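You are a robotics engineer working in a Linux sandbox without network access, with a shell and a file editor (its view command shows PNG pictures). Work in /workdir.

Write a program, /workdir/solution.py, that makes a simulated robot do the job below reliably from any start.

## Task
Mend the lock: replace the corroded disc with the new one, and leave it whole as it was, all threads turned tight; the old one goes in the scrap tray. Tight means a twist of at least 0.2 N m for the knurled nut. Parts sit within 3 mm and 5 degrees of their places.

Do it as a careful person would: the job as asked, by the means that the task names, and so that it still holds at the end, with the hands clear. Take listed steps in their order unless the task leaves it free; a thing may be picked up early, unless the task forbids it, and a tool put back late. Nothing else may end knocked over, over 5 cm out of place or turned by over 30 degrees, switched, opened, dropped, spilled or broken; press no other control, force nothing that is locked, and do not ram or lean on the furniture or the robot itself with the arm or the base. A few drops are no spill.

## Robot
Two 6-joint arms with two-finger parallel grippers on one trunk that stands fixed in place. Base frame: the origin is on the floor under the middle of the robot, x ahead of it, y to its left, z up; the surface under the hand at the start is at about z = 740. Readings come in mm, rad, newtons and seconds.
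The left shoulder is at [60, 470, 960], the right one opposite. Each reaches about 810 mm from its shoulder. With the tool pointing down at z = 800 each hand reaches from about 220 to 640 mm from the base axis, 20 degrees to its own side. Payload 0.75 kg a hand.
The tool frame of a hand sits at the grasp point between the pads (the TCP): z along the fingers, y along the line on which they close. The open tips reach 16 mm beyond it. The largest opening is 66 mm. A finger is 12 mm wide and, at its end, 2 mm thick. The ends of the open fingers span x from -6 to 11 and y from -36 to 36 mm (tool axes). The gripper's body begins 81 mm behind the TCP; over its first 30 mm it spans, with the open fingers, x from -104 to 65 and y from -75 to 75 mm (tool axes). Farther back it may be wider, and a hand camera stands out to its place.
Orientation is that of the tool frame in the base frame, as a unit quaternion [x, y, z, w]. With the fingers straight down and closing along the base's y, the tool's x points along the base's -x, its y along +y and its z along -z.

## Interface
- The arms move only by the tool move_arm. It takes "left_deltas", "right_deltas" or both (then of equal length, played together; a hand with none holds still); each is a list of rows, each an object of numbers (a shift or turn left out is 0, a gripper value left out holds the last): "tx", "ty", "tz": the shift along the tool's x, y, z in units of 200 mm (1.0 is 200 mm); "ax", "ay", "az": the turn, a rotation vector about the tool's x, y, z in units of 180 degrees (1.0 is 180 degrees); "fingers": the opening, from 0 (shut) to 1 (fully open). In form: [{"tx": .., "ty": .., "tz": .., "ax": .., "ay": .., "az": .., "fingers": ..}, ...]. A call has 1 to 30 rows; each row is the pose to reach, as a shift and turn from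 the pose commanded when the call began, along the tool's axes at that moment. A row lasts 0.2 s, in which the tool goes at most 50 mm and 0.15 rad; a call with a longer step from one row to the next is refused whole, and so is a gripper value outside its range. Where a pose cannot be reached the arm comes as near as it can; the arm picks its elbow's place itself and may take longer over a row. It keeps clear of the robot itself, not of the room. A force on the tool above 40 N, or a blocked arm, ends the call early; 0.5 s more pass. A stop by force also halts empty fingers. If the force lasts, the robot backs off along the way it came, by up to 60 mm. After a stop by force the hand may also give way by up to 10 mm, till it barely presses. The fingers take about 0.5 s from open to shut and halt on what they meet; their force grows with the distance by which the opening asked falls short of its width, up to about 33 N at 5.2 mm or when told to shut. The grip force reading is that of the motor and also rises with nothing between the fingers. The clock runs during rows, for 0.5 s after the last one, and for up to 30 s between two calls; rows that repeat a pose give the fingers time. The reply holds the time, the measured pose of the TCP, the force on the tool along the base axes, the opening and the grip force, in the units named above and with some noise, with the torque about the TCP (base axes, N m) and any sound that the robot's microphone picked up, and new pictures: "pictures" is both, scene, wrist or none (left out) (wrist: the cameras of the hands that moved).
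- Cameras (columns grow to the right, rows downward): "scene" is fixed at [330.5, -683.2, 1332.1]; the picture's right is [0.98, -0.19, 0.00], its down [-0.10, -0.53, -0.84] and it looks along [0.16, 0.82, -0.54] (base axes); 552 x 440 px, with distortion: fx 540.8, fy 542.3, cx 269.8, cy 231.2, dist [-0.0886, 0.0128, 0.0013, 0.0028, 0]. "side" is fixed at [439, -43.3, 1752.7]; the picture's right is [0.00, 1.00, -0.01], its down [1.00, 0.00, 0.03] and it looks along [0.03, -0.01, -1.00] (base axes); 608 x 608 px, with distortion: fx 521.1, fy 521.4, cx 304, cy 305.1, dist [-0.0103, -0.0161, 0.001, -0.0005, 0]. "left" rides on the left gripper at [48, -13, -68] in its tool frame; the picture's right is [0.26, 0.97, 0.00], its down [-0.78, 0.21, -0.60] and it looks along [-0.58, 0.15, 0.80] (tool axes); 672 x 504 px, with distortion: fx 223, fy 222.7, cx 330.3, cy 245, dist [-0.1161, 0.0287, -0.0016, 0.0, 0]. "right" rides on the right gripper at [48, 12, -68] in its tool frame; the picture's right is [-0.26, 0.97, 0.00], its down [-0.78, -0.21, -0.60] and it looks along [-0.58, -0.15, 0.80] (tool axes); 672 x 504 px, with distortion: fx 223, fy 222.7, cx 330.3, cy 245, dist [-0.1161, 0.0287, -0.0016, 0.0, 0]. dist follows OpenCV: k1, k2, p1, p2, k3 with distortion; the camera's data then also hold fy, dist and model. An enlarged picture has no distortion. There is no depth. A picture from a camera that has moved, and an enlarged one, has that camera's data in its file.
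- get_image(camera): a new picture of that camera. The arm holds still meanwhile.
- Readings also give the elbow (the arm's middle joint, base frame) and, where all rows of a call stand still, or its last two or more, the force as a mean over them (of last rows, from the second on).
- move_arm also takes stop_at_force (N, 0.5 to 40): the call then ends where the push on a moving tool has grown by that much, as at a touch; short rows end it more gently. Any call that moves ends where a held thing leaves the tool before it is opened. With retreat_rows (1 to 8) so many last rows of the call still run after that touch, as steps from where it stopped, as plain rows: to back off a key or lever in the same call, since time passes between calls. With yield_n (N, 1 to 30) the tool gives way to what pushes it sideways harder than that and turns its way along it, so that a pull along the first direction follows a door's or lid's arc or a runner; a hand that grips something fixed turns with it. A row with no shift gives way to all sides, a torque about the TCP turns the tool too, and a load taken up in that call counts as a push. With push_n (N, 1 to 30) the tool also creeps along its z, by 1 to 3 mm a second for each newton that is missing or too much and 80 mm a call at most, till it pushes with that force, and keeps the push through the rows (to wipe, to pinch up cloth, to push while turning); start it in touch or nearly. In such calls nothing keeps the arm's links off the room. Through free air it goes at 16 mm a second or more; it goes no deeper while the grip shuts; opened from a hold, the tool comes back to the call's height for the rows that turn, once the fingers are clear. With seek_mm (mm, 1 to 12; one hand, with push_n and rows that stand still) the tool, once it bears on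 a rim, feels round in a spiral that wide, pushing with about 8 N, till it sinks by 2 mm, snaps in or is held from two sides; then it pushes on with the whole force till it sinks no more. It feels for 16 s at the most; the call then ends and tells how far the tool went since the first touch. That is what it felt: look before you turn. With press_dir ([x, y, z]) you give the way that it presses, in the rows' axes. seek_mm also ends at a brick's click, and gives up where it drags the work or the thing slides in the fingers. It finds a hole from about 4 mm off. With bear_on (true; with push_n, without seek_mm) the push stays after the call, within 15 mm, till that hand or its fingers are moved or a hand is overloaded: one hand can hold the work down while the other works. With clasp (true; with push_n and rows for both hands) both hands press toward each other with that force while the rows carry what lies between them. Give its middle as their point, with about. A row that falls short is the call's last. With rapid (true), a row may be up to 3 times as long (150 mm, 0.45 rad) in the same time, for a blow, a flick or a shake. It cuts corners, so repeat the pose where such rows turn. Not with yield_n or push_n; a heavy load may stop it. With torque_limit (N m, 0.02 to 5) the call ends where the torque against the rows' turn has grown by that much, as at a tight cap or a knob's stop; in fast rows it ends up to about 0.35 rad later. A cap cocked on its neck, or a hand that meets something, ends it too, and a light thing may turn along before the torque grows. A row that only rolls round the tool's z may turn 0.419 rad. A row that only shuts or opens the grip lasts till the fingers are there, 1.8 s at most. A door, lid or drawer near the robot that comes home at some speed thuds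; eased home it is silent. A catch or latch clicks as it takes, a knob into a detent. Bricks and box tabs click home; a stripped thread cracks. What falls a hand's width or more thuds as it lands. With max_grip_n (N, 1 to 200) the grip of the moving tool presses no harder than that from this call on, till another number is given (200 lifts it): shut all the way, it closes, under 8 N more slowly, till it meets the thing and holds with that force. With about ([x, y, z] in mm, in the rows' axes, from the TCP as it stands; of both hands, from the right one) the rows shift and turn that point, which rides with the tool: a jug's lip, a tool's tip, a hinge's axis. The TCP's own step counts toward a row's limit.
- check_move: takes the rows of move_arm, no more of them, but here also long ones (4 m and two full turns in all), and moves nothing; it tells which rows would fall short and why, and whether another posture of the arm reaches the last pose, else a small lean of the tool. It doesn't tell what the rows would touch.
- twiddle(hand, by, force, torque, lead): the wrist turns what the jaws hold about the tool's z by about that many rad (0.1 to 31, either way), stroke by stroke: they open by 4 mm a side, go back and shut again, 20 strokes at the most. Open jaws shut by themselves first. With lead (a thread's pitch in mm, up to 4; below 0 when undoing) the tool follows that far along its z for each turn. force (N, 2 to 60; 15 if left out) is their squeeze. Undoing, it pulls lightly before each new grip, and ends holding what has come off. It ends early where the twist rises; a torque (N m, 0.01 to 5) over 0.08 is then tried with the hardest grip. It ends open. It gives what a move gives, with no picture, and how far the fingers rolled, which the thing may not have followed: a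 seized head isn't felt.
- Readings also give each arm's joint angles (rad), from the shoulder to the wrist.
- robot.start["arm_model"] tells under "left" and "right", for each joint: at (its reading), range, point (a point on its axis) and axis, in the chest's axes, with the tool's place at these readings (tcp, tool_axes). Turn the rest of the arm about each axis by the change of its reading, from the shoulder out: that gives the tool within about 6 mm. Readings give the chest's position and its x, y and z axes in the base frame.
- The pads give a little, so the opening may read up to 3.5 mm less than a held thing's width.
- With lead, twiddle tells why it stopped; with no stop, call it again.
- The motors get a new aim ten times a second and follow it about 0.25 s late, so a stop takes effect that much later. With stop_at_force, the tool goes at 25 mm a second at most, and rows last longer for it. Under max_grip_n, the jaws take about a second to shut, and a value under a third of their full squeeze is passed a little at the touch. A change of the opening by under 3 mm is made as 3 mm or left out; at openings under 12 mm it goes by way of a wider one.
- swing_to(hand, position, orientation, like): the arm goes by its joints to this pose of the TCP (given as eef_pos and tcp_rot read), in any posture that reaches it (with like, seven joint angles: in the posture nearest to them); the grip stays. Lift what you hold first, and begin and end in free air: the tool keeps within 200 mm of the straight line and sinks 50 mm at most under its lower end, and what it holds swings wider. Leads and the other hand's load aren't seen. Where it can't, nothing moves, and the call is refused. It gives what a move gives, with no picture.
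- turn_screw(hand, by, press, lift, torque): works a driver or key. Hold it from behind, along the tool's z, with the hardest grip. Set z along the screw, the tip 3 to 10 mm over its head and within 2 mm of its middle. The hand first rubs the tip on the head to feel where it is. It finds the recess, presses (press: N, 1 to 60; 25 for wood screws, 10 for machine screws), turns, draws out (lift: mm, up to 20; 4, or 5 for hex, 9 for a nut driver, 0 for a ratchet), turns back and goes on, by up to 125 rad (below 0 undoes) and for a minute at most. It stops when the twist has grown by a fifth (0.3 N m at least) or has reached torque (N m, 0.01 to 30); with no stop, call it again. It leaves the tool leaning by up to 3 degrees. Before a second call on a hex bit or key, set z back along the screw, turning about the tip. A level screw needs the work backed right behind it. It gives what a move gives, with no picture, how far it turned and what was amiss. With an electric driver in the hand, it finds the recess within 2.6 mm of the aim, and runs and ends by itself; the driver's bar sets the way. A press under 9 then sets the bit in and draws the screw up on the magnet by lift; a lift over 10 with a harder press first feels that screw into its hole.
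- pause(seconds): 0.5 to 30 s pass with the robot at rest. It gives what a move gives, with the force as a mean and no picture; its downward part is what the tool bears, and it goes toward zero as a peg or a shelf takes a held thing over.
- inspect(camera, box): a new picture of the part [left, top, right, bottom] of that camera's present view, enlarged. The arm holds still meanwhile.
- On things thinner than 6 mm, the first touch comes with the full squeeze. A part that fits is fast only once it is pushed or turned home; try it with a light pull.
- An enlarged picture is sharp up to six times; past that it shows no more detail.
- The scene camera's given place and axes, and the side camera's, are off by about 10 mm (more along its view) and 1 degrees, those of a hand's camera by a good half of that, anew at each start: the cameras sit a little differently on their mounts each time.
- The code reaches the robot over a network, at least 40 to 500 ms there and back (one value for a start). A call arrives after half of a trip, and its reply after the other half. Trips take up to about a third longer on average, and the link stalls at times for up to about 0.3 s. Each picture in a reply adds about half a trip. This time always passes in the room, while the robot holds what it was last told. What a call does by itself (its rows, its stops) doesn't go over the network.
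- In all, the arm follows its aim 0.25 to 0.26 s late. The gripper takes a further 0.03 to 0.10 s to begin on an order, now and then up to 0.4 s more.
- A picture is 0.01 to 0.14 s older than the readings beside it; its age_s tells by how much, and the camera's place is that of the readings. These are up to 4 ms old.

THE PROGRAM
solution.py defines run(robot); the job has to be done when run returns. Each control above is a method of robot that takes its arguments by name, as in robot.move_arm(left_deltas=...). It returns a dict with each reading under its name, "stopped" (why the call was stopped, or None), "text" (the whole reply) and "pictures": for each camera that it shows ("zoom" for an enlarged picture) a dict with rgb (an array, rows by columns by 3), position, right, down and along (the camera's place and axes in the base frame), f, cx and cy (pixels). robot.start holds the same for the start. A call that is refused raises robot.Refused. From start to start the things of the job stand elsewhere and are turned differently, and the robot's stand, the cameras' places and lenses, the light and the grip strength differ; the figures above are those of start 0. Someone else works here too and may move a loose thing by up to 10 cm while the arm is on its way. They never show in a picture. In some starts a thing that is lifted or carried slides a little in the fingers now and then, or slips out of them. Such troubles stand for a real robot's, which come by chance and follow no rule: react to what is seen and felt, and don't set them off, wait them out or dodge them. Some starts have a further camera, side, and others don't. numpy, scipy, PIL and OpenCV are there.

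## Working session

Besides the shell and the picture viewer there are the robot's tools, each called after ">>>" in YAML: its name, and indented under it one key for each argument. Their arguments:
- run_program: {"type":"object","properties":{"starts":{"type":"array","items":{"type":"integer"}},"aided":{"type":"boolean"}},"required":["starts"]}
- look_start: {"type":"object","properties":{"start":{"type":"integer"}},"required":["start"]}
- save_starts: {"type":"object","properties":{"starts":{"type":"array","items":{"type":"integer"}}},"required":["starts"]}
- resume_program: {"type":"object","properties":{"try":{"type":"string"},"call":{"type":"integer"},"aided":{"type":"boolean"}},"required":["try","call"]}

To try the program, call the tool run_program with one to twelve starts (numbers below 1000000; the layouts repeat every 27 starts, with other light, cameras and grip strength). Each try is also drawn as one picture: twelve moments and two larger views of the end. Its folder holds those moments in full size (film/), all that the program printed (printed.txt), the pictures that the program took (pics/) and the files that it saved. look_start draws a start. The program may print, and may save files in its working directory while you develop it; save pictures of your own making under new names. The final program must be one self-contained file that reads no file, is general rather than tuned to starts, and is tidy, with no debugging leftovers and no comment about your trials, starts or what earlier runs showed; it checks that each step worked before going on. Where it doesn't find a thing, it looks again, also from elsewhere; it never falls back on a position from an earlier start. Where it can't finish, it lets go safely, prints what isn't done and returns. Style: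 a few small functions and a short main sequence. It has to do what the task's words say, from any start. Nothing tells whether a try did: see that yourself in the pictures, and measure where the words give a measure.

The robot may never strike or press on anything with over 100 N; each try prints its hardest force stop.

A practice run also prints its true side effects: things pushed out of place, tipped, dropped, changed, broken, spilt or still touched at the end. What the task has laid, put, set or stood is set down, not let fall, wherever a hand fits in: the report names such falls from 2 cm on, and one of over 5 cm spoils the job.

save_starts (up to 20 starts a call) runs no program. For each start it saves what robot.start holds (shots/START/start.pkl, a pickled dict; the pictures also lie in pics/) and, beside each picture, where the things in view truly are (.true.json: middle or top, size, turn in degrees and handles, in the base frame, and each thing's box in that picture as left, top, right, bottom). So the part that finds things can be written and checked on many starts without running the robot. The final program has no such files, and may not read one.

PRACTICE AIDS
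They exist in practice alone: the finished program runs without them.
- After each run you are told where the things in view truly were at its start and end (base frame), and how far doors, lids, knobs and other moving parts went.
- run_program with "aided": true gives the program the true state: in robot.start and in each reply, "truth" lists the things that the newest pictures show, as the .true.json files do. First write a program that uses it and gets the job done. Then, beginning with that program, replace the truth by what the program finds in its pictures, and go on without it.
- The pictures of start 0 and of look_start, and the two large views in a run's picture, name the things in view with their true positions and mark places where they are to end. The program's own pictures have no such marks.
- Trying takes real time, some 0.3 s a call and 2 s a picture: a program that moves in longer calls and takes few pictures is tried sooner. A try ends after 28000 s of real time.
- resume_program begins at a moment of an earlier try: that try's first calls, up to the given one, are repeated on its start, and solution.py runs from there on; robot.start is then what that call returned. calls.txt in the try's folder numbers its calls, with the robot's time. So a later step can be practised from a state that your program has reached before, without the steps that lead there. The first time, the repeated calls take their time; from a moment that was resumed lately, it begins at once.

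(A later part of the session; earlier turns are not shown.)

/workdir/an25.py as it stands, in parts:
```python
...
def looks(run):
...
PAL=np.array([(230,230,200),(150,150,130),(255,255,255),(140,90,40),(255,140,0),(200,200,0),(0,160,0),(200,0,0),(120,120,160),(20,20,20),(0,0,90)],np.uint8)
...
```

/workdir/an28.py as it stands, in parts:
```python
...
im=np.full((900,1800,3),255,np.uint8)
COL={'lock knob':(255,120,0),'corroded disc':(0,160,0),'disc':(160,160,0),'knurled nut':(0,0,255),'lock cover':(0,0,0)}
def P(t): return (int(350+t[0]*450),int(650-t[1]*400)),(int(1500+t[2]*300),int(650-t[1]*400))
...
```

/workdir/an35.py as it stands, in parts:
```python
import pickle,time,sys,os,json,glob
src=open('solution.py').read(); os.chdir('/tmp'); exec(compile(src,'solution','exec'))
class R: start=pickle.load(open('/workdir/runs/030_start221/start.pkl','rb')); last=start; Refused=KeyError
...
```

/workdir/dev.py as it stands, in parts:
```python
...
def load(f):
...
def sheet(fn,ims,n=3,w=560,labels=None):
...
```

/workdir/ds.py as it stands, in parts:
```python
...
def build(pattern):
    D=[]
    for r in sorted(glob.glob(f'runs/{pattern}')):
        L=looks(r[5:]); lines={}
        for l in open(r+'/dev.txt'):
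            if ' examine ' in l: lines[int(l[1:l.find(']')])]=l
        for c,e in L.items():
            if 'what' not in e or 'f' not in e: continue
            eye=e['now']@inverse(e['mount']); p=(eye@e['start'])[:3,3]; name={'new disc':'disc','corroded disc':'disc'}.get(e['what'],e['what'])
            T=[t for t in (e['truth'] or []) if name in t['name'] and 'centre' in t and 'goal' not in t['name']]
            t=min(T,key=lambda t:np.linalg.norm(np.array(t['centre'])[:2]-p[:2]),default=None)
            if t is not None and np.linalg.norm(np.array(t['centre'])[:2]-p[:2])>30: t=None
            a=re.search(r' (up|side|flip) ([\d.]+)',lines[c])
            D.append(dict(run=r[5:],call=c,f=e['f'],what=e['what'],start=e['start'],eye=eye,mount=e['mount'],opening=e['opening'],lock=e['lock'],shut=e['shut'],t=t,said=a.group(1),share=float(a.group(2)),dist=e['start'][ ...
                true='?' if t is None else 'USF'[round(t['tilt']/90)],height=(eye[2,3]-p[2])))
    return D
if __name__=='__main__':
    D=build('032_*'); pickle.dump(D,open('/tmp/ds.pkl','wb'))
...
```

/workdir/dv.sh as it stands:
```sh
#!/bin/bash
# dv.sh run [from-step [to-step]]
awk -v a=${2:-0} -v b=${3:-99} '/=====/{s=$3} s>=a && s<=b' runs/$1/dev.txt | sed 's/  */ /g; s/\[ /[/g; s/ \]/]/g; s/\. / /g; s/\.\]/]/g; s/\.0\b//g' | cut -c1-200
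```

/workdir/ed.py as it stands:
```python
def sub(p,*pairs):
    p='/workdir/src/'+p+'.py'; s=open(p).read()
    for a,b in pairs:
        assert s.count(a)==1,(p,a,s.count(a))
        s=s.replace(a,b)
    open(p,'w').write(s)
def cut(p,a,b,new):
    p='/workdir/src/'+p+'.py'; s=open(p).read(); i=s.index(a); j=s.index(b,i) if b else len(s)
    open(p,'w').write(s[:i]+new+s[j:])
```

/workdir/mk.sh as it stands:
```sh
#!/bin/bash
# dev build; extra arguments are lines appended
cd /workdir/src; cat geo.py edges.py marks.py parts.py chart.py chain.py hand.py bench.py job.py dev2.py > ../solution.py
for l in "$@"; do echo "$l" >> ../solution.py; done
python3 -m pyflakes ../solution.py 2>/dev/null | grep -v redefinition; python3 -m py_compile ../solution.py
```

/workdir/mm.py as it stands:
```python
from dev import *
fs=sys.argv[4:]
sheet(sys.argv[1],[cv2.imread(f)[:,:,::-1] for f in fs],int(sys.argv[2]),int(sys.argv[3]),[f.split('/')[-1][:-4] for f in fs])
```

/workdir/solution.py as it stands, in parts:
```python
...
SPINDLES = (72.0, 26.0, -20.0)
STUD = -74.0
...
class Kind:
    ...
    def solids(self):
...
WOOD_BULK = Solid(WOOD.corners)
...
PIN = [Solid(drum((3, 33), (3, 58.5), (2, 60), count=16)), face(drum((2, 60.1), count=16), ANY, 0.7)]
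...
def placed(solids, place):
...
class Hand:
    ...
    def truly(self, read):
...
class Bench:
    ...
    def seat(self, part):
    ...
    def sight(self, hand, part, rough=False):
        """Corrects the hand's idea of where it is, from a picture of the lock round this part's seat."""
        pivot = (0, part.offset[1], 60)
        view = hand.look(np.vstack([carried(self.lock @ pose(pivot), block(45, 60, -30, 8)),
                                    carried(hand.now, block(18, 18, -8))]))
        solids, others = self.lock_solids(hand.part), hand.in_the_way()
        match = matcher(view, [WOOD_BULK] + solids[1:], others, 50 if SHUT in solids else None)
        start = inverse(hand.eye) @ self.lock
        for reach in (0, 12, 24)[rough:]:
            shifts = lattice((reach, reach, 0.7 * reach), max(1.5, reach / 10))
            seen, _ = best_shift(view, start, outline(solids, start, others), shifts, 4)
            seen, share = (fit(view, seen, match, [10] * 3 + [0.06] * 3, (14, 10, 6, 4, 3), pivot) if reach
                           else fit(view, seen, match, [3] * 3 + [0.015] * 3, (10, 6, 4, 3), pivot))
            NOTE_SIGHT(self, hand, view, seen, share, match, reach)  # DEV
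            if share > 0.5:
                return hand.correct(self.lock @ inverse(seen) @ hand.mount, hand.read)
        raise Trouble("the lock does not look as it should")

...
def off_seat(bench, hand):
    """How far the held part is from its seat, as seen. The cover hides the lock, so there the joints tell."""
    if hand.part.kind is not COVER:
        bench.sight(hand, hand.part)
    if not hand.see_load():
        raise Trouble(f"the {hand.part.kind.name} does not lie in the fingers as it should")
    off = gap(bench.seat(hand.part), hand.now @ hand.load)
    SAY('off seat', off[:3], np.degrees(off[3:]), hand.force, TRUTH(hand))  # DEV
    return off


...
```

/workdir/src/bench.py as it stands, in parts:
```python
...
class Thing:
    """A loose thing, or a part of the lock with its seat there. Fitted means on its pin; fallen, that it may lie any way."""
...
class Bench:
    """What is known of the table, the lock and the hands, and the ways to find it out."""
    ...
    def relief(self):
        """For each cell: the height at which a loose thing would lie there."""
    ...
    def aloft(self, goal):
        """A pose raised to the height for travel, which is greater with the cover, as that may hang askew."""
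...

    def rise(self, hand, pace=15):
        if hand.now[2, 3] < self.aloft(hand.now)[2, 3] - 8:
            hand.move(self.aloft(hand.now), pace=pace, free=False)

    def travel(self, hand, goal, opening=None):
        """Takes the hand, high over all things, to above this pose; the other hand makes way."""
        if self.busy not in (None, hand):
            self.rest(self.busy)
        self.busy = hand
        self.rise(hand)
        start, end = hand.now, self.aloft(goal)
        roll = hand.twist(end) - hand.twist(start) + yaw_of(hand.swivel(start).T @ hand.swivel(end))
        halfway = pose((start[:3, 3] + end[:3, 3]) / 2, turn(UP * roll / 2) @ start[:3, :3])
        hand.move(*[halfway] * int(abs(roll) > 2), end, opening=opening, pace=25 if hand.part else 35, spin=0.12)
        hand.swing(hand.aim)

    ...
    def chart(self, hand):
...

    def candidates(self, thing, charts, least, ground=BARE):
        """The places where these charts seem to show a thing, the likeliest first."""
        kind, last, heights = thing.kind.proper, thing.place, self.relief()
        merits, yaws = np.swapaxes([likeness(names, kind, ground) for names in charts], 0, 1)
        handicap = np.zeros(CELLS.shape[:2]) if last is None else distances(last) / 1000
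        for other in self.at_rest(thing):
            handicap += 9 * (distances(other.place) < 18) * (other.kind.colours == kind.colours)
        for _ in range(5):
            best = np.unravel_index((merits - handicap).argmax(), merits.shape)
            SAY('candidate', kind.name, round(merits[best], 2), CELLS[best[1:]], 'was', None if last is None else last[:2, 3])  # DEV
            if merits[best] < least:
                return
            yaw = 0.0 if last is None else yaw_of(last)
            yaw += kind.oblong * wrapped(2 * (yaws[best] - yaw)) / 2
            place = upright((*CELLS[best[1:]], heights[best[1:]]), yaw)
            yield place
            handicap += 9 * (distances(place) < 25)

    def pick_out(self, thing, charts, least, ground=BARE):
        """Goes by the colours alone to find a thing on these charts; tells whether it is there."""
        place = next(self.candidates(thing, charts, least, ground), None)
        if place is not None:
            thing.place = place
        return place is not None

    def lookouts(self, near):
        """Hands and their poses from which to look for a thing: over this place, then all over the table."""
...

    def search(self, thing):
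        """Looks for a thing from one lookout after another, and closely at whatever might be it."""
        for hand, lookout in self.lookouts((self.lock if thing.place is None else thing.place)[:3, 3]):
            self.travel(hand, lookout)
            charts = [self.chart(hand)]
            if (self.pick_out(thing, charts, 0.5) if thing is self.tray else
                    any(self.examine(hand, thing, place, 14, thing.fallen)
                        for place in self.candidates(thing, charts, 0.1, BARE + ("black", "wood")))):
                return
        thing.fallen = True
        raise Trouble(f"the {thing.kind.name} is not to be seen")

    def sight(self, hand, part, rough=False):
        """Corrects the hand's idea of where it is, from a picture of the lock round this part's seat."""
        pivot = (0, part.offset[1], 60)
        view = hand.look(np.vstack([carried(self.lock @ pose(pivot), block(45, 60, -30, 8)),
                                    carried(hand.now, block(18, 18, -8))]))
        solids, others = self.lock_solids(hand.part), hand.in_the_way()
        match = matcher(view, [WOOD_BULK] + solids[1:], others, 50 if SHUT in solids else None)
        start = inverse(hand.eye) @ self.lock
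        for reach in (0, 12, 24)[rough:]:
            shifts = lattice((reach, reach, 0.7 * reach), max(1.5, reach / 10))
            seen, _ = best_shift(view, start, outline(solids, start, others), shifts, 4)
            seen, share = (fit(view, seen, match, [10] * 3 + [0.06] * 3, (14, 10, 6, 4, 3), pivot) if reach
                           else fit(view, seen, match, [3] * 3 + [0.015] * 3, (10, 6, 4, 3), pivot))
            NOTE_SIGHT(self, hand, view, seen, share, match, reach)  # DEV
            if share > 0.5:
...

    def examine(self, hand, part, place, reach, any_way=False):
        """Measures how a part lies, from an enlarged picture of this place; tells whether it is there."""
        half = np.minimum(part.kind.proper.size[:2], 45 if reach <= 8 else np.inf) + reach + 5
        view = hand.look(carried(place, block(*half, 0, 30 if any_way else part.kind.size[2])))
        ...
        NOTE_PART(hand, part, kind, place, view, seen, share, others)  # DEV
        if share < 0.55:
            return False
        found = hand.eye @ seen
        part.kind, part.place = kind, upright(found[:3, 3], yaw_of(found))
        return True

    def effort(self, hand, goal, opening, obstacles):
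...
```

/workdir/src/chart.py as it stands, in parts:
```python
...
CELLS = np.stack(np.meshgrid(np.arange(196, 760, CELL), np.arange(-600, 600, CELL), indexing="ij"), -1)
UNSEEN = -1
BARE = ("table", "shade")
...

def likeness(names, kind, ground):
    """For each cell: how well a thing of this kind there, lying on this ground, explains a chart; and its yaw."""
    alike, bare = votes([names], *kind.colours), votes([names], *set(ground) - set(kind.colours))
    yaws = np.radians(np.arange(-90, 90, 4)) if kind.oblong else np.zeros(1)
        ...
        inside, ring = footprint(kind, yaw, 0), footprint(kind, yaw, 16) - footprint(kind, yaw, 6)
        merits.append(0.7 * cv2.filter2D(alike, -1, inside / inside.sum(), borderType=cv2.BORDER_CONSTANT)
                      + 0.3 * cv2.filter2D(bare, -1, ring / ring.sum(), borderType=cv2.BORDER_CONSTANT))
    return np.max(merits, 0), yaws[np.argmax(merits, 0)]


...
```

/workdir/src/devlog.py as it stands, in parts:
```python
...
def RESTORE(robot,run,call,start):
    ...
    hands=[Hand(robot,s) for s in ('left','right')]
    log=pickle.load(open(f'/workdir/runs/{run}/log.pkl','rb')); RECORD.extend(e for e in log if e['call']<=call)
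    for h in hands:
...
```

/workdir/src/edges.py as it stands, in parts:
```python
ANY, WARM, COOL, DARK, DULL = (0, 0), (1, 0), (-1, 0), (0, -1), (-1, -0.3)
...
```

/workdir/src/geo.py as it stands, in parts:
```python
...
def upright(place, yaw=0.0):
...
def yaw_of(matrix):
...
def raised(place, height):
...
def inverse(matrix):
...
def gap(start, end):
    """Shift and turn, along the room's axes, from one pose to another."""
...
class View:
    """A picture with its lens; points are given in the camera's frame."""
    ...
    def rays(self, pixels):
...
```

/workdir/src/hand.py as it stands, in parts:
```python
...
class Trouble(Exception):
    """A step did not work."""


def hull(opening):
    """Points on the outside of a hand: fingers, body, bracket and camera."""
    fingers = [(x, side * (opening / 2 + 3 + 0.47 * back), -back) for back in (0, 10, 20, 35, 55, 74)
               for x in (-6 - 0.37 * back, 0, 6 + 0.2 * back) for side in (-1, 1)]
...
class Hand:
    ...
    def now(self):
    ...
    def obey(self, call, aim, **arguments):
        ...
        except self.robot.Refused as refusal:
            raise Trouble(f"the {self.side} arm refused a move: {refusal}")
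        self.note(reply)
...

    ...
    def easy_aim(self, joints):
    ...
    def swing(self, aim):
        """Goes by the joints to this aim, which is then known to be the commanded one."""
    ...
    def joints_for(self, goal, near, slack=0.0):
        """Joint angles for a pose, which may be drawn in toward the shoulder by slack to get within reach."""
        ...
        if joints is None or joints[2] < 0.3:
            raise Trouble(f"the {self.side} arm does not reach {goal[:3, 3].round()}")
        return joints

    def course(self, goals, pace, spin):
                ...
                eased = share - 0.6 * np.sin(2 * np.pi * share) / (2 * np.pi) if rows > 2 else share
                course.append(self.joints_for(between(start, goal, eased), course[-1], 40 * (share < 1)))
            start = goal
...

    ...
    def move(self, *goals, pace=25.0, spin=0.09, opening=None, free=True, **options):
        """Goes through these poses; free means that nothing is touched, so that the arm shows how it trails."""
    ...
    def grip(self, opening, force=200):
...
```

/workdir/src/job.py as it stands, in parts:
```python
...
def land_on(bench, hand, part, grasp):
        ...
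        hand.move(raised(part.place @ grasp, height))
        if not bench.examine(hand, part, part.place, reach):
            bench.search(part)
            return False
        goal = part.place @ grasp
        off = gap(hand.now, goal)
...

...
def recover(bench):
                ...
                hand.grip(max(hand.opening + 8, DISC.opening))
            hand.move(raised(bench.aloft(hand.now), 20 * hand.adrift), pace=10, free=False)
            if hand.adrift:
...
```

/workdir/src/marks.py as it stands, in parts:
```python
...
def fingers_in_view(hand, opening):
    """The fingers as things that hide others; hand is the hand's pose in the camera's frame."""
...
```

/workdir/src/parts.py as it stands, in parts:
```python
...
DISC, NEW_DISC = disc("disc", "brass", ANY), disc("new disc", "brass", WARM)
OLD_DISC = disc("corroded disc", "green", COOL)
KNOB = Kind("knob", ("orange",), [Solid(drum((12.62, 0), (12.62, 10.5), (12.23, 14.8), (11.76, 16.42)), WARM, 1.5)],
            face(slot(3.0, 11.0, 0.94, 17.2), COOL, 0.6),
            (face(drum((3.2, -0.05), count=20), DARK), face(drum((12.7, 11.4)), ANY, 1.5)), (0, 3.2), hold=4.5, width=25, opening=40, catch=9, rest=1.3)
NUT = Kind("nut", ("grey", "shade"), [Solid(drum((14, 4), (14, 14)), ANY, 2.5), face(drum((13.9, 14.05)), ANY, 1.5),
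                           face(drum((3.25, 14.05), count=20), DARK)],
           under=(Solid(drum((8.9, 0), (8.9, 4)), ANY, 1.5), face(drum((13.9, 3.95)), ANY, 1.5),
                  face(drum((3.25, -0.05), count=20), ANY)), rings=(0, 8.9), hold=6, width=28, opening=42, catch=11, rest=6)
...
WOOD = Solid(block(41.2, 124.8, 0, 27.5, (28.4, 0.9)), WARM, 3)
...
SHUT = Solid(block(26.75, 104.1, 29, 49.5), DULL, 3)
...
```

View /workdir/v/a.png

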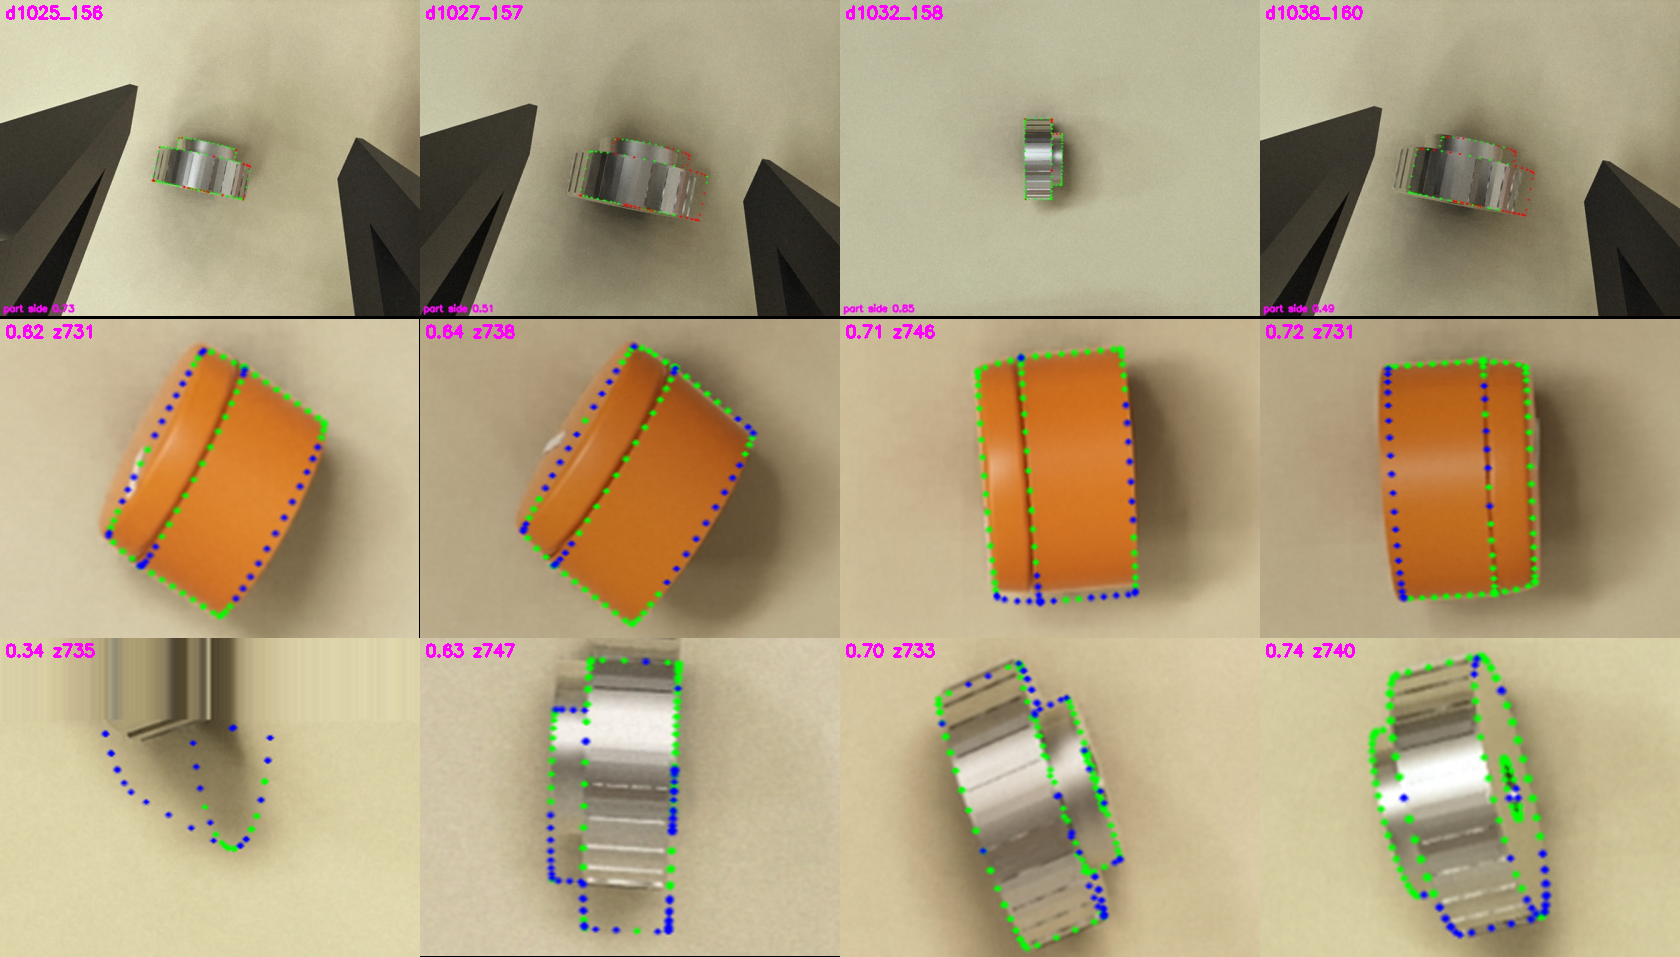

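```bash
cd /workdir; python3 - <<'E'
from ed import *
sub('parts',("(11.76, 16.42)), WARM","(11.76, 16.42), (10.8, 17)), WARM"))
sub('chart',("""def likeness(names, kind, ground):
    \"\"\"For each cell: how well a thing of this kind there, lying on this ground, explains a chart; and its yaw.\"\"\"
""","""def likeness(names, kind, ground, weight):
    \"\"\"For each cell: how well a thing there explains a chart, with this weight on the ground round it; and its yaw.\"\"\"
"""),
("merits.append(0.7 * cv2","merits.append((1 - weight) * cv2"),("+ 0.3 * cv2.filter2D(bare","+ weight * cv2.filter2D(bare"))
sub('bench',("""    def candidates(self, thing, charts, least, ground=BARE):""","""    def candidates(self, thing, charts, least, ground, weight):"""),
("likeness(names, kind, ground) for","likeness(names, kind, ground, weight) for"),
("self.candidates(thing, charts, least, ground), None)","self.candidates(thing, charts, least, ground, 0.3), None)"))
cut('bench',"    def search(self, thing):","    def sight(",'''    def search(self, thing):
        """Looks for a thing from one lookout after another, and closely at whatever might be it."""
        best = doubtful = 0.6
        for hand, lookout in self.lookouts((self.lock if thing.place is None else thing.place)[:3, 3]):
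            self.travel(hand, lookout)
            charts = [self.chart(hand)]
            if thing is self.tray:
                if self.pick_out(thing, charts, 0.5):
                    return
                continue
            for place in self.candidates(thing, charts, 0.3, BARE + ("black", "wood"), 0.6):
                best = max(best, self.examine(hand, thing, place, 14, best, thing.fallen))
                if best > 0.7:
                    return
        if best == doubtful:
            thing.fallen = True
            raise Trouble(f"the {thing.kind.name} is not to be seen")

''')
sub('bench',("""    def examine(self, hand, part, place, reach, any_way=False):
        \"\"\"Measures how a part lies, from an enlarged picture of this place; tells whether it is there.\"\"\"
""","""    def examine(self, hand, part, place, reach, least=0.55, any_way=False):
        \"\"\"Measures how a part lies at this place. Returns the share of its outline that shows, or 0 if that is too small.\"\"\"
"""),
("""        if share < 0.55:
            return False
""","""        if share < least:
            return 0.0
"""),
("""upright(found[:3, 3], yaw_of(found))
        return True
""","""upright(found[:3, 3], yaw_of(found))
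        return share
"""),
("""    def rise(self, hand, pace=15):
        if hand.now[2, 3] < self.aloft(hand.now)[2, 3] - 8:
            hand.move(self.aloft(hand.now), pace=pace, free=False)
""","""    def fly(self, hand, *goals, **options):
        \"\"\"Goes through free air: straight where the arm's range allows, or else by the joints and higher up.\"\"\"
        try:
            hand.move(*goals, **options)
        except OutOfRange:
            for goal in (hand.now, goals[-1]):
                hand.swing(hand.easy_aim(hand.joints_for(raised(self.aloft(goal), 50), hand.chain.rest, 80)))
            if options.get("opening"):
                hand.grip(options["opening"])

    def rise(self, hand):
        if hand.now[2, 3] < self.aloft(hand.now)[2, 3] - 8:
            self.fly(hand, self.aloft(hand.now), pace=15, free=False)
"""),
("        hand.move(*[halfway] * int(abs(roll) > 2), end,","        self.fly(hand, *[halfway] * int(abs(roll) > 2), end,"))
sub('hand',('''    """A step did not work."""
''','''    """A step did not work."""


class OutOfRange(Trouble):
    """A move was not made, as the arm can't go that way."""
'''),("""raise Trouble(f"the {self.side} arm refused""","""raise OutOfRange(f"the {self.side} arm refused"""),
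("""raise Trouble(f"the {self.side} arm does not reach""","""raise OutOfRange(f"the {self.side} arm does not reach"""),
("course[-1], 40 * (share < 1))","course[-1], 150 * (share < 1))"))
sub('job',("            hand.move(raised(bench.aloft(hand.now), 20 * hand.adrift), pace=10, free=False)","            bench.fly(hand, raised(bench.aloft(hand.now), 20 * hand.adrift), pace=10, free=False)"),
("""        if not bench.examine(hand, part, part.place, reach):
            bench.search(part)
            return False
""","""        level = part.place[2, 3]
        if not bench.examine(hand, part, part.place, reach, 0.45 if part.kind.righted else 0.55):
            bench.search(part)
            return False
        part.place = raised(part.place, max(min(level, bench.table - 5) - part.place[2, 3], 0))
"""))
sub('job',("        level = part.place[2, 3]\n",""),("max(min(level, bench.table - 5) - part.place[2, 3], 0)","max(bench.table - 6 - part.place[2, 3], 0)"))
E
./mk.sh; cat > an42.py <<'E'
from ds import *
from multiprocessing import Pool
import types
K={'knob':KNOB,'nut':NUT,'new':NEW_DISC}; J=[]
for r in sorted(glob.glob('runs/032_*'))+['runs/030_start227']:
    L=looks(r[5:]); lock=None; seen=set()
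    for l in open(r+'/dev.txt'):
        c=int(l[1:l.find(']')])
        if c in L and 'lock' in L[c]: lock=L[c]['now']@inverse(L[c]['mount'])@L[c]['lock']
        if 'candidate' in l and c in L and 'what' not in L[c] and lock is not None and l.split()[2] in K:
            e=L[c]; w=l.split()[2]; name={'new':'disc'}.get(w,w)
            T=[t for t in e['truth'] or [] if name in t['name'] and 'centre' in t and 'goal' not in t['name'] and (t['centre'][2]<770 or '227' in r)]
            if T and (w,round(T[0]['centre'][0]),round(T[0]['centre'][1]),e['side']) not in seen: seen.add((w,round(T[0]['centre'][0]),round(T[0]['centre'][1]),e['side'])); J.append((r[-3:],c,w,e,lock,T[0]))
rng=np.random.default_rng(0); J=[j for j in J if j[2]!='new' or rng.random()<0.15]
def job(j):
    r,c,w,e,lock,t=j; b=Bench.__new__(Bench); b.lock=lock; b.table=lock[2,3]; b.cover=types.SimpleNamespace(fitted=True); b.at_rest=lambda but=None:[]
    eye=e['now']@inverse(e['mount']); v=View(load(e['f'])); names=chart(v,eye,fingers_in_view(e['mount'],e['opening'])+[([WOOD,SHUT],inverse(eye)@lock)],b.relief()+8)
    cell=((np.array(t['centre'][:2])-CELLS[0,0])/2).astype(int)
    if names[tuple(cell)]==UNSEEN: return None
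    th=Thing(K[w]); out=[]
    for wt in (0.3,0.5,0.6,0.7):
        log=[]; globals()['SAY']=lambda *a:log.append(a[2])
        P=[np.linalg.norm(p[:2,3]-t['centre'][:2]) for p in b.candidates(th,[names],-1,BARE+('black','wood'),wt)]
        k=next((k for k,d in enumerate(P) if d<17),None); out.append('-' if k is None else f'{k}:{log[k]:.2f}')
    return r,c,w,t['tilt'],out
with Pool(2) as p: O=[o for o in p.map(job,J) if o]
for o in O:
    if any(x[0]!='0' for x in o[4]) or float(o[4][2][2:])<0.55: print(o)
print(len(O))
E
time OMP_NUM_THREADS=1 python3 an42.py
```

```text
multiprocessing.pool.RemoteTraceback: 
"""
Traceback (most recent call last):
  File "/workdir/an42.py", line 23, in job
    P=[np.linalg.norm(p[:2,3]-t['centre'][:2]) for p in b.candidates(th,[names],-1,BARE+('black','wood'),wt)]
                                                        ~~~~~~~~~~~~^^^^^^^^^^^^^^^^^^^^^^^^^^^^^^^^^^^^^^^^
  File "bench", line 174, in candidates
NameError: name 'SAY' is not defined
"""

The above exception was the direct cause of the following exception:

Traceback (most recent call last):
  File "/workdir/an42.py", line 26, in <module>
    with Pool(2) as p: O=[o for o in p.map(job,J) if o]
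                                     ~~~~~^^^^^^^
NameError: name 'SAY' is not defined

real	0m1.683s
user	0m2.089s
sys	0m0.304s
```

```bash
cd /workdir; sed -i "s/globals()\['SAY'\]=/Bench.candidates.__globals__['SAY']=/" an42.py; time OMP_NUM_THREADS=1 python3 an42.py
```

```text
('234', 157, 'new', 90, ['-', '0:0.31', '0:0.45', '0:0.58'])
('234', 840, 'new', 90, ['-', '0:0.32', '0:0.46', '0:0.59'])
('234', 1517, 'knob', 87, ['2:0.74', '2:0.81', '2:0.85', '0:0.89'])
('234', 1544, 'knob', 87, ['2:0.66', '2:0.76', '2:0.81', '0:0.86'])
('234', 1598, 'knob', 0, ['2:0.85', '0:0.89', '0:0.91', '0:0.93'])
('234', 1718, 'knob', 87, ['2:0.68', '2:0.77', '2:0.82', '0:0.86'])
('234', 1806, 'knob', 87, ['2:0.76', '2:0.83', '2:0.86', '0:0.90'])
('234', 1895, 'knob', 87, ['2:0.69', '2:0.78', '2:0.82', '1:0.87'])
('234', 1943, 'knob', 87, ['2:0.81', '2:0.86', '0:0.89', '0:0.92'])
('234', 1970, 'knob', 87, ['2:0.68', '2:0.77', '2:0.82', '1:0.86'])
('236', 136, 'new', 90, ['-', '1:0.28', '0:0.42', '0:0.57'])
('236', 2681, 'new', 90, ['-', '1:0.31', '0:0.45', '0:0.58'])
('236', 2842, 'knob', 0, ['2:0.83', '1:0.88', '0:0.90', '0:0.93'])
('236', 2917, 'knob', 0, ['2:0.89', '0:0.92', '0:0.94', '0:0.95'])
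('236', 2938, 'knob', 0, ['-', '0:0.59', '0:0.67', '0:0.76'])
('236', 3082, 'nut', 90, ['-', '0:0.49', '0:0.59', '0:0.69'])
('236', 3167, 'nut', 90, ['-', '0:0.53', '0:0.62', '0:0.72'])
('237', 165, 'new', 90, ['-', '0:0.32', '0:0.46', '0:0.59'])
('237', 1136, 'knob', 180, ['2:0.88', '1:0.92', '1:0.93', '0:0.95'])
('237', 1353, 'knob', 180, ['2:0.83', '2:0.88', '2:0.90', '0:0.93'])
('237', 1572, 'nut', 90, ['-', '1:0.65', '0:0.72', '0:0.79'])
('237', 1614, 'nut', 0, ['-', '1:0.49', '1:0.59', '1:0.69'])
('238', 268, 'knob', 180, ['2:0.93', '0:0.95', '0:0.96', '0:0.97'])
('238', 438, 'nut', 90, ['-', '1:0.51', '1:0.61', '0:0.71'])
('238', 485, 'nut', 90, ['-', '0:0.75', '0:0.80', '0:0.85'])
('238', 536, 'nut', 180, ['-', '0:0.68', '0:0.70', '0:0.72'])
('238', 593, 'nut', 90, ['-', '1:0.57', '1:0.65', '0:0.74'])
('238', 639, 'nut', 90, ['-', '0:0.75', '0:0.80', '0:0.85'])
('238', 745, 'nut', 90, ['-', '1:0.51', '0:0.61', '0:0.70'])
('239', 374, 'knob', 0, ['2:0.78', '2:0.84', '2:0.87', '2:0.90'])
('239', 437, 'knob', 180, ['2:0.81', '1:0.86', '1:0.89', '1:0.92'])
('239', 570, 'knob', 0, ['2:0.86', '1:0.90', '1:0.92', '1:0.94'])
('239', 617, 'knob', 87, ['2:0.82', '2:0.83', '2:0.84', '2:0.84'])
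('239', 657, 'knob', 87, ['1:0.63', '1:0.74', '0:0.79', '0:0.84'])
('239', 686, 'knob', 0, ['2:0.83', '1:0.88', '1:0.90', '1:0.93'])
('239', 1132, 'nut', 180, ['-', '-', '2:0.47', '3:0.53'])
('239', 1344, 'nut', 90, ['-', '0:0.74', '0:0.79', '0:0.84'])
('240', 162, 'knob', 87, ['2:0.82', '0:0.87', '0:0.90', '0:0.92'])
('240', 191, 'knob', 87, ['2:0.71', '0:0.79', '0:0.83', '0:0.88'])
('240', 218, 'knob', 0, ['2:0.81', '1:0.86', '1:0.89', '0:0.92'])
('240', 238, 'knob', 87, ['2:0.73', '2:0.81', '2:0.85', '0:0.88'])
('240', 295, 'knob', 87, ['1:0.75', '0:0.82', '0:0.86', '0:0.89'])
('240', 322, 'knob', 180, ['2:0.86', '1:0.90', '0:0.92', '0:0.94'])
('240', 351, 'knob', 87, ['2:0.70', '0:0.79', '0:0.83', '0:0.87'])
('240', 404, 'knob', 0, ['2:0.81', '2:0.86', '0:0.89', '0:0.92'])
('240', 611, 'nut', 90, ['-', '1:0.43', '0:0.55', '0:0.66'])
('241', 254, 'new', 90, ['0:0.31', '0:0.36', '0:0.40', '3:0.43'])
('241', 472, 'new', 90, ['0:0.24', '0:0.32', '2:0.36', '-'])
('241', 750, 'new', 90, ['-', '0:0.34', '0:0.47', '0:0.60'])
('241', 1958, 'new', 90, ['1:0.18', '2:0.28', '2:0.35', '0:0.45'])
('241', 2173, 'new', 90, ['0:0.23', '0:0.31', '2:0.36', '0:0.44'])
('241', 2570, 'knob', 87, ['2:0.69', '2:0.78', '2:0.82', '0:0.87'])
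('241', 2600, 'knob', 0, ['2:0.86', '0:0.90', '0:0.92', '0:0.94'])
('241', 2707, 'knob', 87, ['2:0.69', '2:0.78', '2:0.82', '0:0.87'])
('241', 2753, 'knob', 87, ['2:0.73', '2:0.81', '1:0.85', '0:0.88'])
('241', 2779, 'knob', 87, ['2:0.70', '2:0.79', '1:0.83', '0:0.87'])
('241', 2806, 'knob', 0, ['2:0.85', '0:0.89', '0:0.91', '0:0.93'])
('241', 2836, 'knob', 87, ['2:0.62', '2:0.73', '2:0.78', '1:0.84'])
('241', 2914, 'knob', 87, ['2:0.77', '2:0.83', '1:0.87', '0:0.90'])
('241', 3005, 'knob', 87, ['2:0.69', '2:0.78', '2:0.82', '0:0.87'])
('241', 3033, 'knob', 0, ['2:0.79', '2:0.85', '0:0.88', '0:0.91'])
('241', 3070, 'knob', 87, ['2:0.68', '2:0.77', '2:0.82', '0:0.86'])
('241', 3264, 'nut', 90, ['-', '0:0.62', '0:0.69', '0:0.77'])
('227', 388, 'nut', 0, ['-', '-', '-', '-'])
126
real	0m18.331s
user	0m33.775s
sys	0m1.247s
```

```bash
cd /workdir; cat > an43.py <<'E'
from ds import *
import types
L=looks('030_start227'); lock=L[384]['now']@inverse(L[384]['mount'])@L[384]['lock']; ims=[]
for c in (388,396):
    e=L[c]; b=Bench.__new__(Bench); b.lock=lock; b.table=lock[2,3]; b.cover=types.SimpleNamespace(fitted=True)
    eye=e['now']@inverse(e['mount']); v=View(load(e['f'])); names=chart(v,eye,fingers_in_view(e['mount'],e['opening'])+[([WOOD,SHUT],inverse(eye)@lock)],b.relief()+8)
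    m,_=likeness(names,NUT,BARE+('black','wood'),0.6); s=np.s_[90:190,220:370]
    ims+=[PAL[names][s][::-1,::-1],np.dstack([np.clip(m[s]*255,0,255).astype(np.uint8)[::-1,::-1]]*3)]; print(m[s].max(), m[125:140,275:290].max())
sheet('v/a.png',ims,4,400)
E
python3 an43.py
```

```text
0.6677034 0.21674703
0.6922292 0.25308588
```

View /workdir/v/a.png

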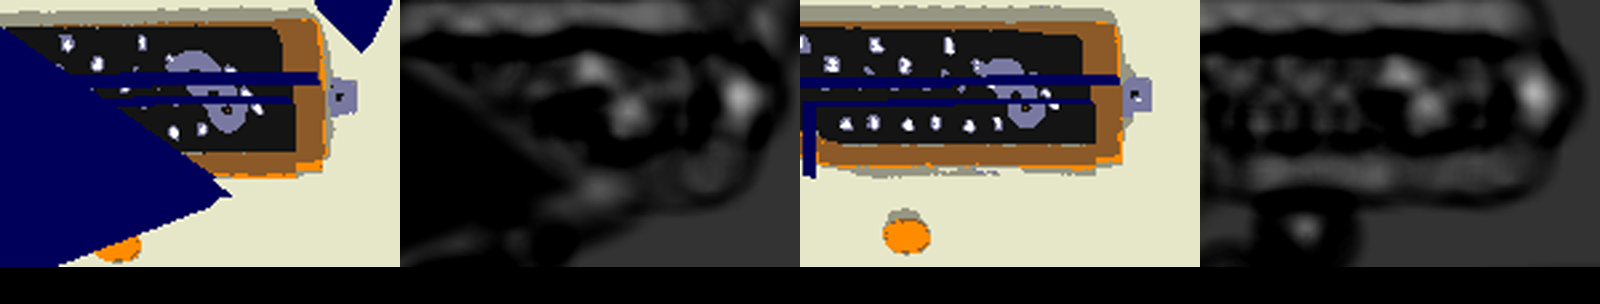

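```bash
cd /workdir; cat > an44.py <<'E'
from ds import *
for run,cs in (('030_start227',(388,396,404,411)),('030_start231',(189,215,240,336)),('032_start236',(2842,3082))):
  L=looks(run)
  for c in cs:
    e=L[c]; eye=e['now']@inverse(e['mount']); v=View(load(e['f'])); out=[]
    for t in e['truth']:
        if 'centre' in t and ('knob' in t['name'] or 'nut' in t['name']) and 'goal' not in t['name']:
            b=t.get('box') or t.get('boxes'); b=b if isinstance(b,list) else list(b.values())[0]
            r=eye[:3,:3]@v.rays([(b[0]+b[2])/2,(b[1]+b[3])/2])[0]; p=eye[:3,3]+r*(t['centre'][2]-eye[2,3])/r[2]; out.append((p-t['centre'])[:2].round())
    d=gap(e['read'],e['now']); print(run,c,e['side'],eye[:3,3].round(),'err',d[:3].round(1),np.degrees(d[3:]).round(1),out)
E
python3 an44.py;  ./dv.sh 030_start227 11 11 | grep " sight" | head -8
```

```text
[361] sight r 12 1 [-2.6 -0.9 -0.7] [0.8 -2.2 0.3]
[364] sight r 0 0.86 [-0.7 -0.4 3.5] [-0.3 -0.9 -0.1]
[370] sight r 0 0.93 [1.7 0.8 -4] [-0.3 0.1 -0.1]
[381] sight r 12 0.52 [-6.9 -0 -1.7] [0.3 -5.7 0.6]
[383] sight r 0 0.39 [1.8 1.4 -1] [-0.2 0.5 0]
[383] sight r 12 0.54 [1 -0.3 4.8] [0.9 0.6 0.3]Traceback (most recent call last):
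  File "/workdir/an44.py", line 8, in <module>
    b=t.get('box') or t.get('boxes'); b=b if isinstance(b,list) else list(b.values())[0]
                                                                          ^^^^^^^^
AttributeError: 'NoneType' object has no attribute 'values'
```

```bash
cd /workdir; cat > an45.py <<'E'
import re,glob,sys,numpy as np
np.set_printoptions(precision=2,suppress=True,linewidth=200)
R={}
for r in sorted(glob.glob(f'runs/{sys.argv[1]}_*')):
    step=0
    for l in open(r+'/dev.txt'):
        if '=====' in l: step=int(l.split()[2])
        if '  sight' in l:
            w=l.split(); g=re.findall(r'\[([^\]]*)\]',l); d=np.array(g[1].split(),float); a=np.array(g[2].split(),float); sh=float(w[4])
            R.setdefault((step,int(w[3])),[]).append((sh,np.linalg.norm(d),np.linalg.norm(a)))
            if sh<0.62 or np.linalg.norm(a)>4.5: print(r[-3:],step,l.strip())
for k in sorted(R):
    A=np.array(R[k]); print(k,len(A),'share',np.percentile(A[:,0],[0,10,50]),'mm',np.percentile(A[:,1],[50,90,100]).round(1),'deg',np.percentile(A[:,2],[50,90,100]).round(1))
E
python3 an45.py 030 | sed 's/  */ /g'; python3 mm.py v/a.png 3 560 runs/030_start227/d0381_*.jpg runs/030_start227/d0383_*.jpg
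```

```text
225 14 [759] sight l 12 0.59 [-0.1 0.5 -0.1] [-0.5 -0.4 -0.1]
227 11 [381] sight r 12 0.52 [-6.9 -0. -1.7] [ 0.3 -5.7 0.6]
227 11 [383] sight r 0 0.39 [ 1.8 1.4 -1. ] [-0.2 0.5 0. ]
227 11 [383] sight r 12 0.54 [ 1. -0.3 4.8] [0.9 0.6 0.3]
230 14 [708] sight l 0 0.6 [ 0.4 -0.3 -0.1] [ 0.2 0.5 -0.1]
231 13 [772] sight l 12 0.58 [-0.8 0. -0.2] [-0.7 -0.5 0.1]
231 13 [785] sight l 0 0.61 [-0. -0. 0.1] [ 0.1 -0.1 0. ]
231 14 [817] sight l 12 0.6 [-0.1 -0.1 -0.1] [-1.1 0.8 -0.1]
231 14 [915] sight l 12 0.6 [ 0.3 0.3 -0.1] [-0.3 -0.3 0.1]
231 14 [974] sight l 0 0.61 [0.3 0. 0.3] [ 0.1 -0.3 0.1]
231 14 [985] sight l 0 0.61 [-0.3 -0. 0.1] [-0. 0.3 -0.1]
231 14 [1015] sight l 12 0.6 [0.6 0.2 0.1] [-0.3 -0.4 0.2]
231 14 [1044] sight l 12 0.61 [-0.2 -0.3 -0.2] [-0.2 -0.1 0. ]
231 14 [1049] sight l 0 0.61 [0.1 0. 0.2] [ 0.1 0.4 -0. ]
231 14 [1140] sight l 12 0.6 [ 0.4 -0.1 -0. ] [-0.3 -0.3 0.1]
(2, 0) 24 share [0.92 0.95 0.97] mm [0.8 1.2 1.4] deg [0.3 0.5 0.6]
(2, 12) 12 share [0.85 0.88 0.97] mm [2.6 4.2 6. ] deg [1.7 2.3 3.2]
(3, 0) 24 share [0.74 0.9 0.94] mm [0.5 0.8 1.4] deg [0.2 0.5 0.6]
(3, 12) 12 share [0.87 0.88 0.97] mm [1.4 2.2 3.9] deg [0.5 0.9 1.4]
(4, 0) 26 share [0.72 0.75 0.87] mm [0.4 1.3 1.5] deg [0.4 0.8 1.3]
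(4, 12) 12 share [0.79 0.86 0.95] mm [1.2 4.9 5.4] deg [0.5 0.8 0.9]
(5, 0) 38 share [0.78 0.83 0.89] mm [0.6 1.1 1.5] deg [0.3 0.7 1.4]
(5, 12) 12 share [0.82 0.83 0.88] mm [2.4 3.9 4.2] deg [1.2 1.9 2.5]
(6, 0) 28 share [0.67 0.84 0.89] mm [0.5 1. 1. ] deg [0.1 0.4 0.5]
(6, 12) 12 share [0.9 0.91 0.94] mm [3.3 4.3 6.2] deg [1.1 1.8 1.8]
(7, 12) 12 share [0.9 0.9 0.92] mm [2.3 3.8 4.7] deg [1.2 1.5 1.5]
(8, 0) 24 share [0.84 0.86 0.91] mm [0.4 0.7 1.1] deg [0.2 0.5 0.6]
(8, 12) 12 share [0.88 0.89 0.92] mm [0.6 0.8 1.1] deg [0.2 0.3 0.4]
(9, 0) 45 share [0.81 0.86 0.92] mm [0.5 0.9 2.1] deg [0.2 0.6 0.9]
(9, 12) 11 share [0.88 0.89 0.92] mm [0.8 1.5 1.6] deg [0.5 0.7 0.9]
(10, 0) 11 share [0.74 0.8 0.87] mm [0.8 1.1 1.2] deg [0.2 0.3 0.4]
(11, 0) 53 share [0.39 0.79 0.93] mm [1.9 3.9 4.9] deg [0.2 1.9 3.6]
(11, 12) 13 share [0.52 0.6 0.92] mm [2.8 4.9 7.1] deg [1.1 3.1 5.7]
(12, 0) 66 share [0.8 0.88 0.95] mm [0.6 1.6 3.5] deg [0.3 0.8 1.1]
(12, 12) 10 share [0.69 0.7 0.88] mm [3.5 5.5 5.6] deg [1.3 2.4 2.6]
(13, 0) 48 share [0.61 0.65 0.79] mm [0.7 1.3 2.2] deg [0.4 0.9 1.2]
(13, 12) 10 share [0.58 0.62 0.78] mm [1.3 2. 3.2] deg [0.7 1.1 1.1]
(14, 0) 138 share [0.6 0.64 0.77] mm [0.5 1.3 2.5] deg [0.4 0.9 2.2]
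(14, 12) 34 share [0.59 0.6 0.83] mm [0.7 2.2 3.2] deg [0.6 1.7 2.4]
```

View /workdir/v/a.png

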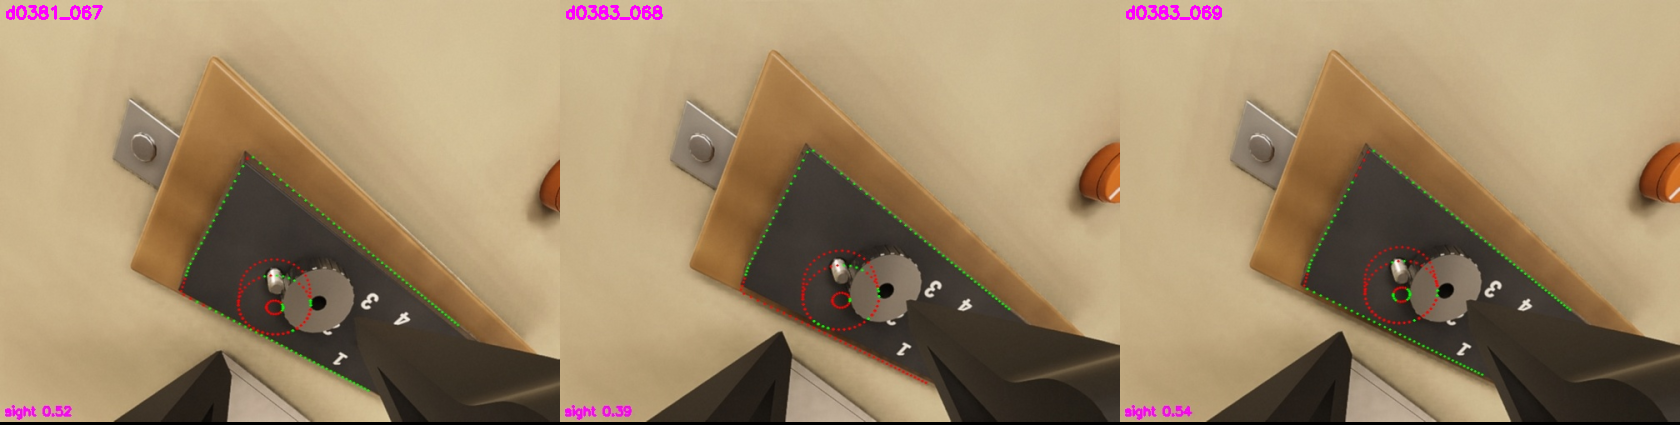

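```bash
cd /workdir; cat > an46.py <<'E'
# replay sights of the put_on steps under variants; error of the held part's place against the truth
import pickle,time,sys,os,json,glob,re
from multiprocessing import Pool
src=open('solution.py').read(); import an25; os.chdir('/tmp')
VAR=eval(open('/workdir/var.txt').read())
def job(a):
    run,step,name=a; s=src
    for x,y in VAR[name]: assert x in s,x; s=s.replace(x,y)
    G={}; exec(compile(s,'solution','exec'),G); np=G['np']; G['NOTE_SIGHT']=lambda b,h,v,T,sh,m,r:shares.append(sh); shares=[]
    class R: start=pickle.load(open(f'/workdir/runs/{run}/start.pkl','rb')); last=start; Refused=KeyError
    S=pickle.load(open(f'/workdir/runs/{run}/states.pkl','rb'))
    if step not in S: return []
    G['RESUME']=(run,step); b=G['Bench'](R); G['STEP'](b,step,[('x',)]*20)
    part={9:b.new_disc,11:b.nut,12:b.knobs[0],13:b.knobs[1],14:b.knobs[2]}[step]
    os.chdir('/workdir'); L=an25.looks(run); os.chdir('/tmp'); log=pickle.load(open(f'/workdir/runs/{run}/log.pkl','rb')); out=[]; cur=-1; done=set()
    cov=[t for e in log for t in (e['truth'] or []) if t['name']=='lock cover' and 'centre' in t and abs(t['centre'][2]-781)<1.5]
    true=np.mean([t['centre'] for t in cov],0)+(0,part.offset[1],0)
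    for l in open(f'/workdir/runs/{run}/dev.txt'):
        if '=====' in l: cur=int(l.split()[2])
        if cur!=step: continue
        if 'TROUBLE' in l or 'CHECK' in l: break
        c=int(l[1:l.find(']')])
        if '  sight' in l and c not in done and L[c]['part']:
            done.add(c); e=L[c]; h=b.hands[e['side']=='right']; h.read,h.mount,h.opening,h.load,h.part=e['read'],e['mount'],e['opening'],e['load'],part
            h.look=lambda *a:G['View'](an25.load('/workdir/'+e['f']))
            try: b.sight(h,part,l.split()[3]=='12')
            except G['Trouble']: pass
        if 'off seat' in l:
            ld=next(x['load'] for x in log if x['call']>c); off=G['gap'](b.seat(part),h.truly(L[c]['read'])@ld)
            t=re.search(r'T\[([^\]]*)\] z([\d.]+)',l)
            if t: T=np.array(t.group(1).split(),float); out.append((*(off[:2]-(T-true)[:2]),off[2]-(float(t.group(2))-740-part.offset[2]),off[2],shares[-1],h.side=='left'))
    return out
if __name__=='__main__':
    import numpy as np; np.set_printoptions(precision=2,suppress=True,linewidth=200)
    runs=[os.path.basename(r) for r in sorted(glob.glob(f'/workdir/runs/{sys.argv[1]}_*'))]
    for steps in eval(sys.argv[2]):
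        for name in VAR:
            with Pool(2) as p: A=np.array(sum(p.map(job,[(r,s,name) for r in runs for s in steps]),[]))
            for lab,m in (('high',A[:,3]>18),('low',A[:,3]<=18)):
                B=A[m]; print(steps,name,lab,len(B),'mean',B[:,:3].mean(0),'rms',np.sqrt((B[:,:3]**2).mean(0)),'max',np.abs(B[:,:3]).max(0),'share',B[:,4].min().round(2))
E
cat > var.txt <<'E'
{'now':[],
 'stud':[("        for y in SPINDLES:\n            solids += placed(PIN","        for y in (*SPINDLES, STUD):\n            solids += placed(PIN")],
 'wood':[("[WOOD_BULK] + solids[1:]","solids")],
 'both':[("[WOOD_BULK] + solids[1:]","solids"),("        for y in SPINDLES:\n            solids += placed(PIN","        for y in (*SPINDLES, STUD):\n            solids += placed(PIN")],
}
E
time OMP_NUM_THREADS=1 python3 an46.py 030 "[(11,),(12,14)]" | sed 's/  */ /g'
```

```text
(11,) now high 21 mean [-1.22 -0.51 1.54] rms [1.88 1. 2.2 ] max [3.82 2.33 3.75] share 0.77
(11,) now low 21 mean [-0.72 -0.6 0.03] rms [0.95 1.08 0.88] max [2.57 2.59 1.46] share 0.64
(11,) stud high 21 mean [-1.26 -0.72 1.62] rms [1.93 1.13 2.41] max [3.82 2.32 4.86] share 0.78
(11,) stud low 21 mean [-0.73 -0.88 0.01] rms [0.97 1.25 0.9 ] max [2.57 2.59 1.47] share 0.64
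(11,) wood high 21 mean [ 0. -0.47 0.59] rms [0.97 1.36 0.93] max [2.21 2.26 2.17] share 0.64
(11,) wood low 21 mean [-0.2 -0.59 0.42] rms [0.73 1.06 1.01] max [1.73 2.18 2.04] share 0.74
(11,) both high 21 mean [-0.01 -0.48 0.58] rms [0.97 1.35 0.93] max [2.2 2.27 2.16] share 0.64
(11,) both low 21 mean [-0.21 -0.59 0.43] rms [0.73 1.06 1.02] max [1.74 2.18 2.03] share 0.74
(12, 14) now high 53 mean [-0.05 0.16 0.3 ] rms [1.04 0.47 0.7 ] max [2.33 1.18 1.43] share 0.62
(12, 14) now low 53 mean [-0.28 0.34 0.62] rms [0.69 0.6 0.93] max [1.56 1.09 2.9 ] share 0.59
(12, 14) stud high 53 mean [-0.05 0.16 0.3 ] rms [1.04 0.47 0.7 ] max [2.33 1.18 1.43] share 0.62
(12, 14) stud low 53 mean [-0.28 0.34 0.62] rms [0.69 0.6 0.93] max [1.56 1.09 2.9 ] share 0.59
(12, 14) wood high 53 mean [0.23 0.32 0.02] rms [1.03 0.57 0.57] max [2.84 1.24 1.95] share 0.51
(12, 14) wood low 53 mean [-0.19 0.39 0.59] rms [0.71 0.65 1.28] max [1.41 1.27 3.89] share 0.51
(12, 14) both high 53 mean [0.23 0.32 0.02] rms [1.03 0.57 0.57] max [2.84 1.24 1.95] share 0.51
(12, 14) both low 53 mean [-0.19 0.39 0.59] rms [0.71 0.65 1.28] max [1.41 1.27 3.89] share 0.51
real	1m42.468s
user	2m59.042s
sys	0m15.101s
```

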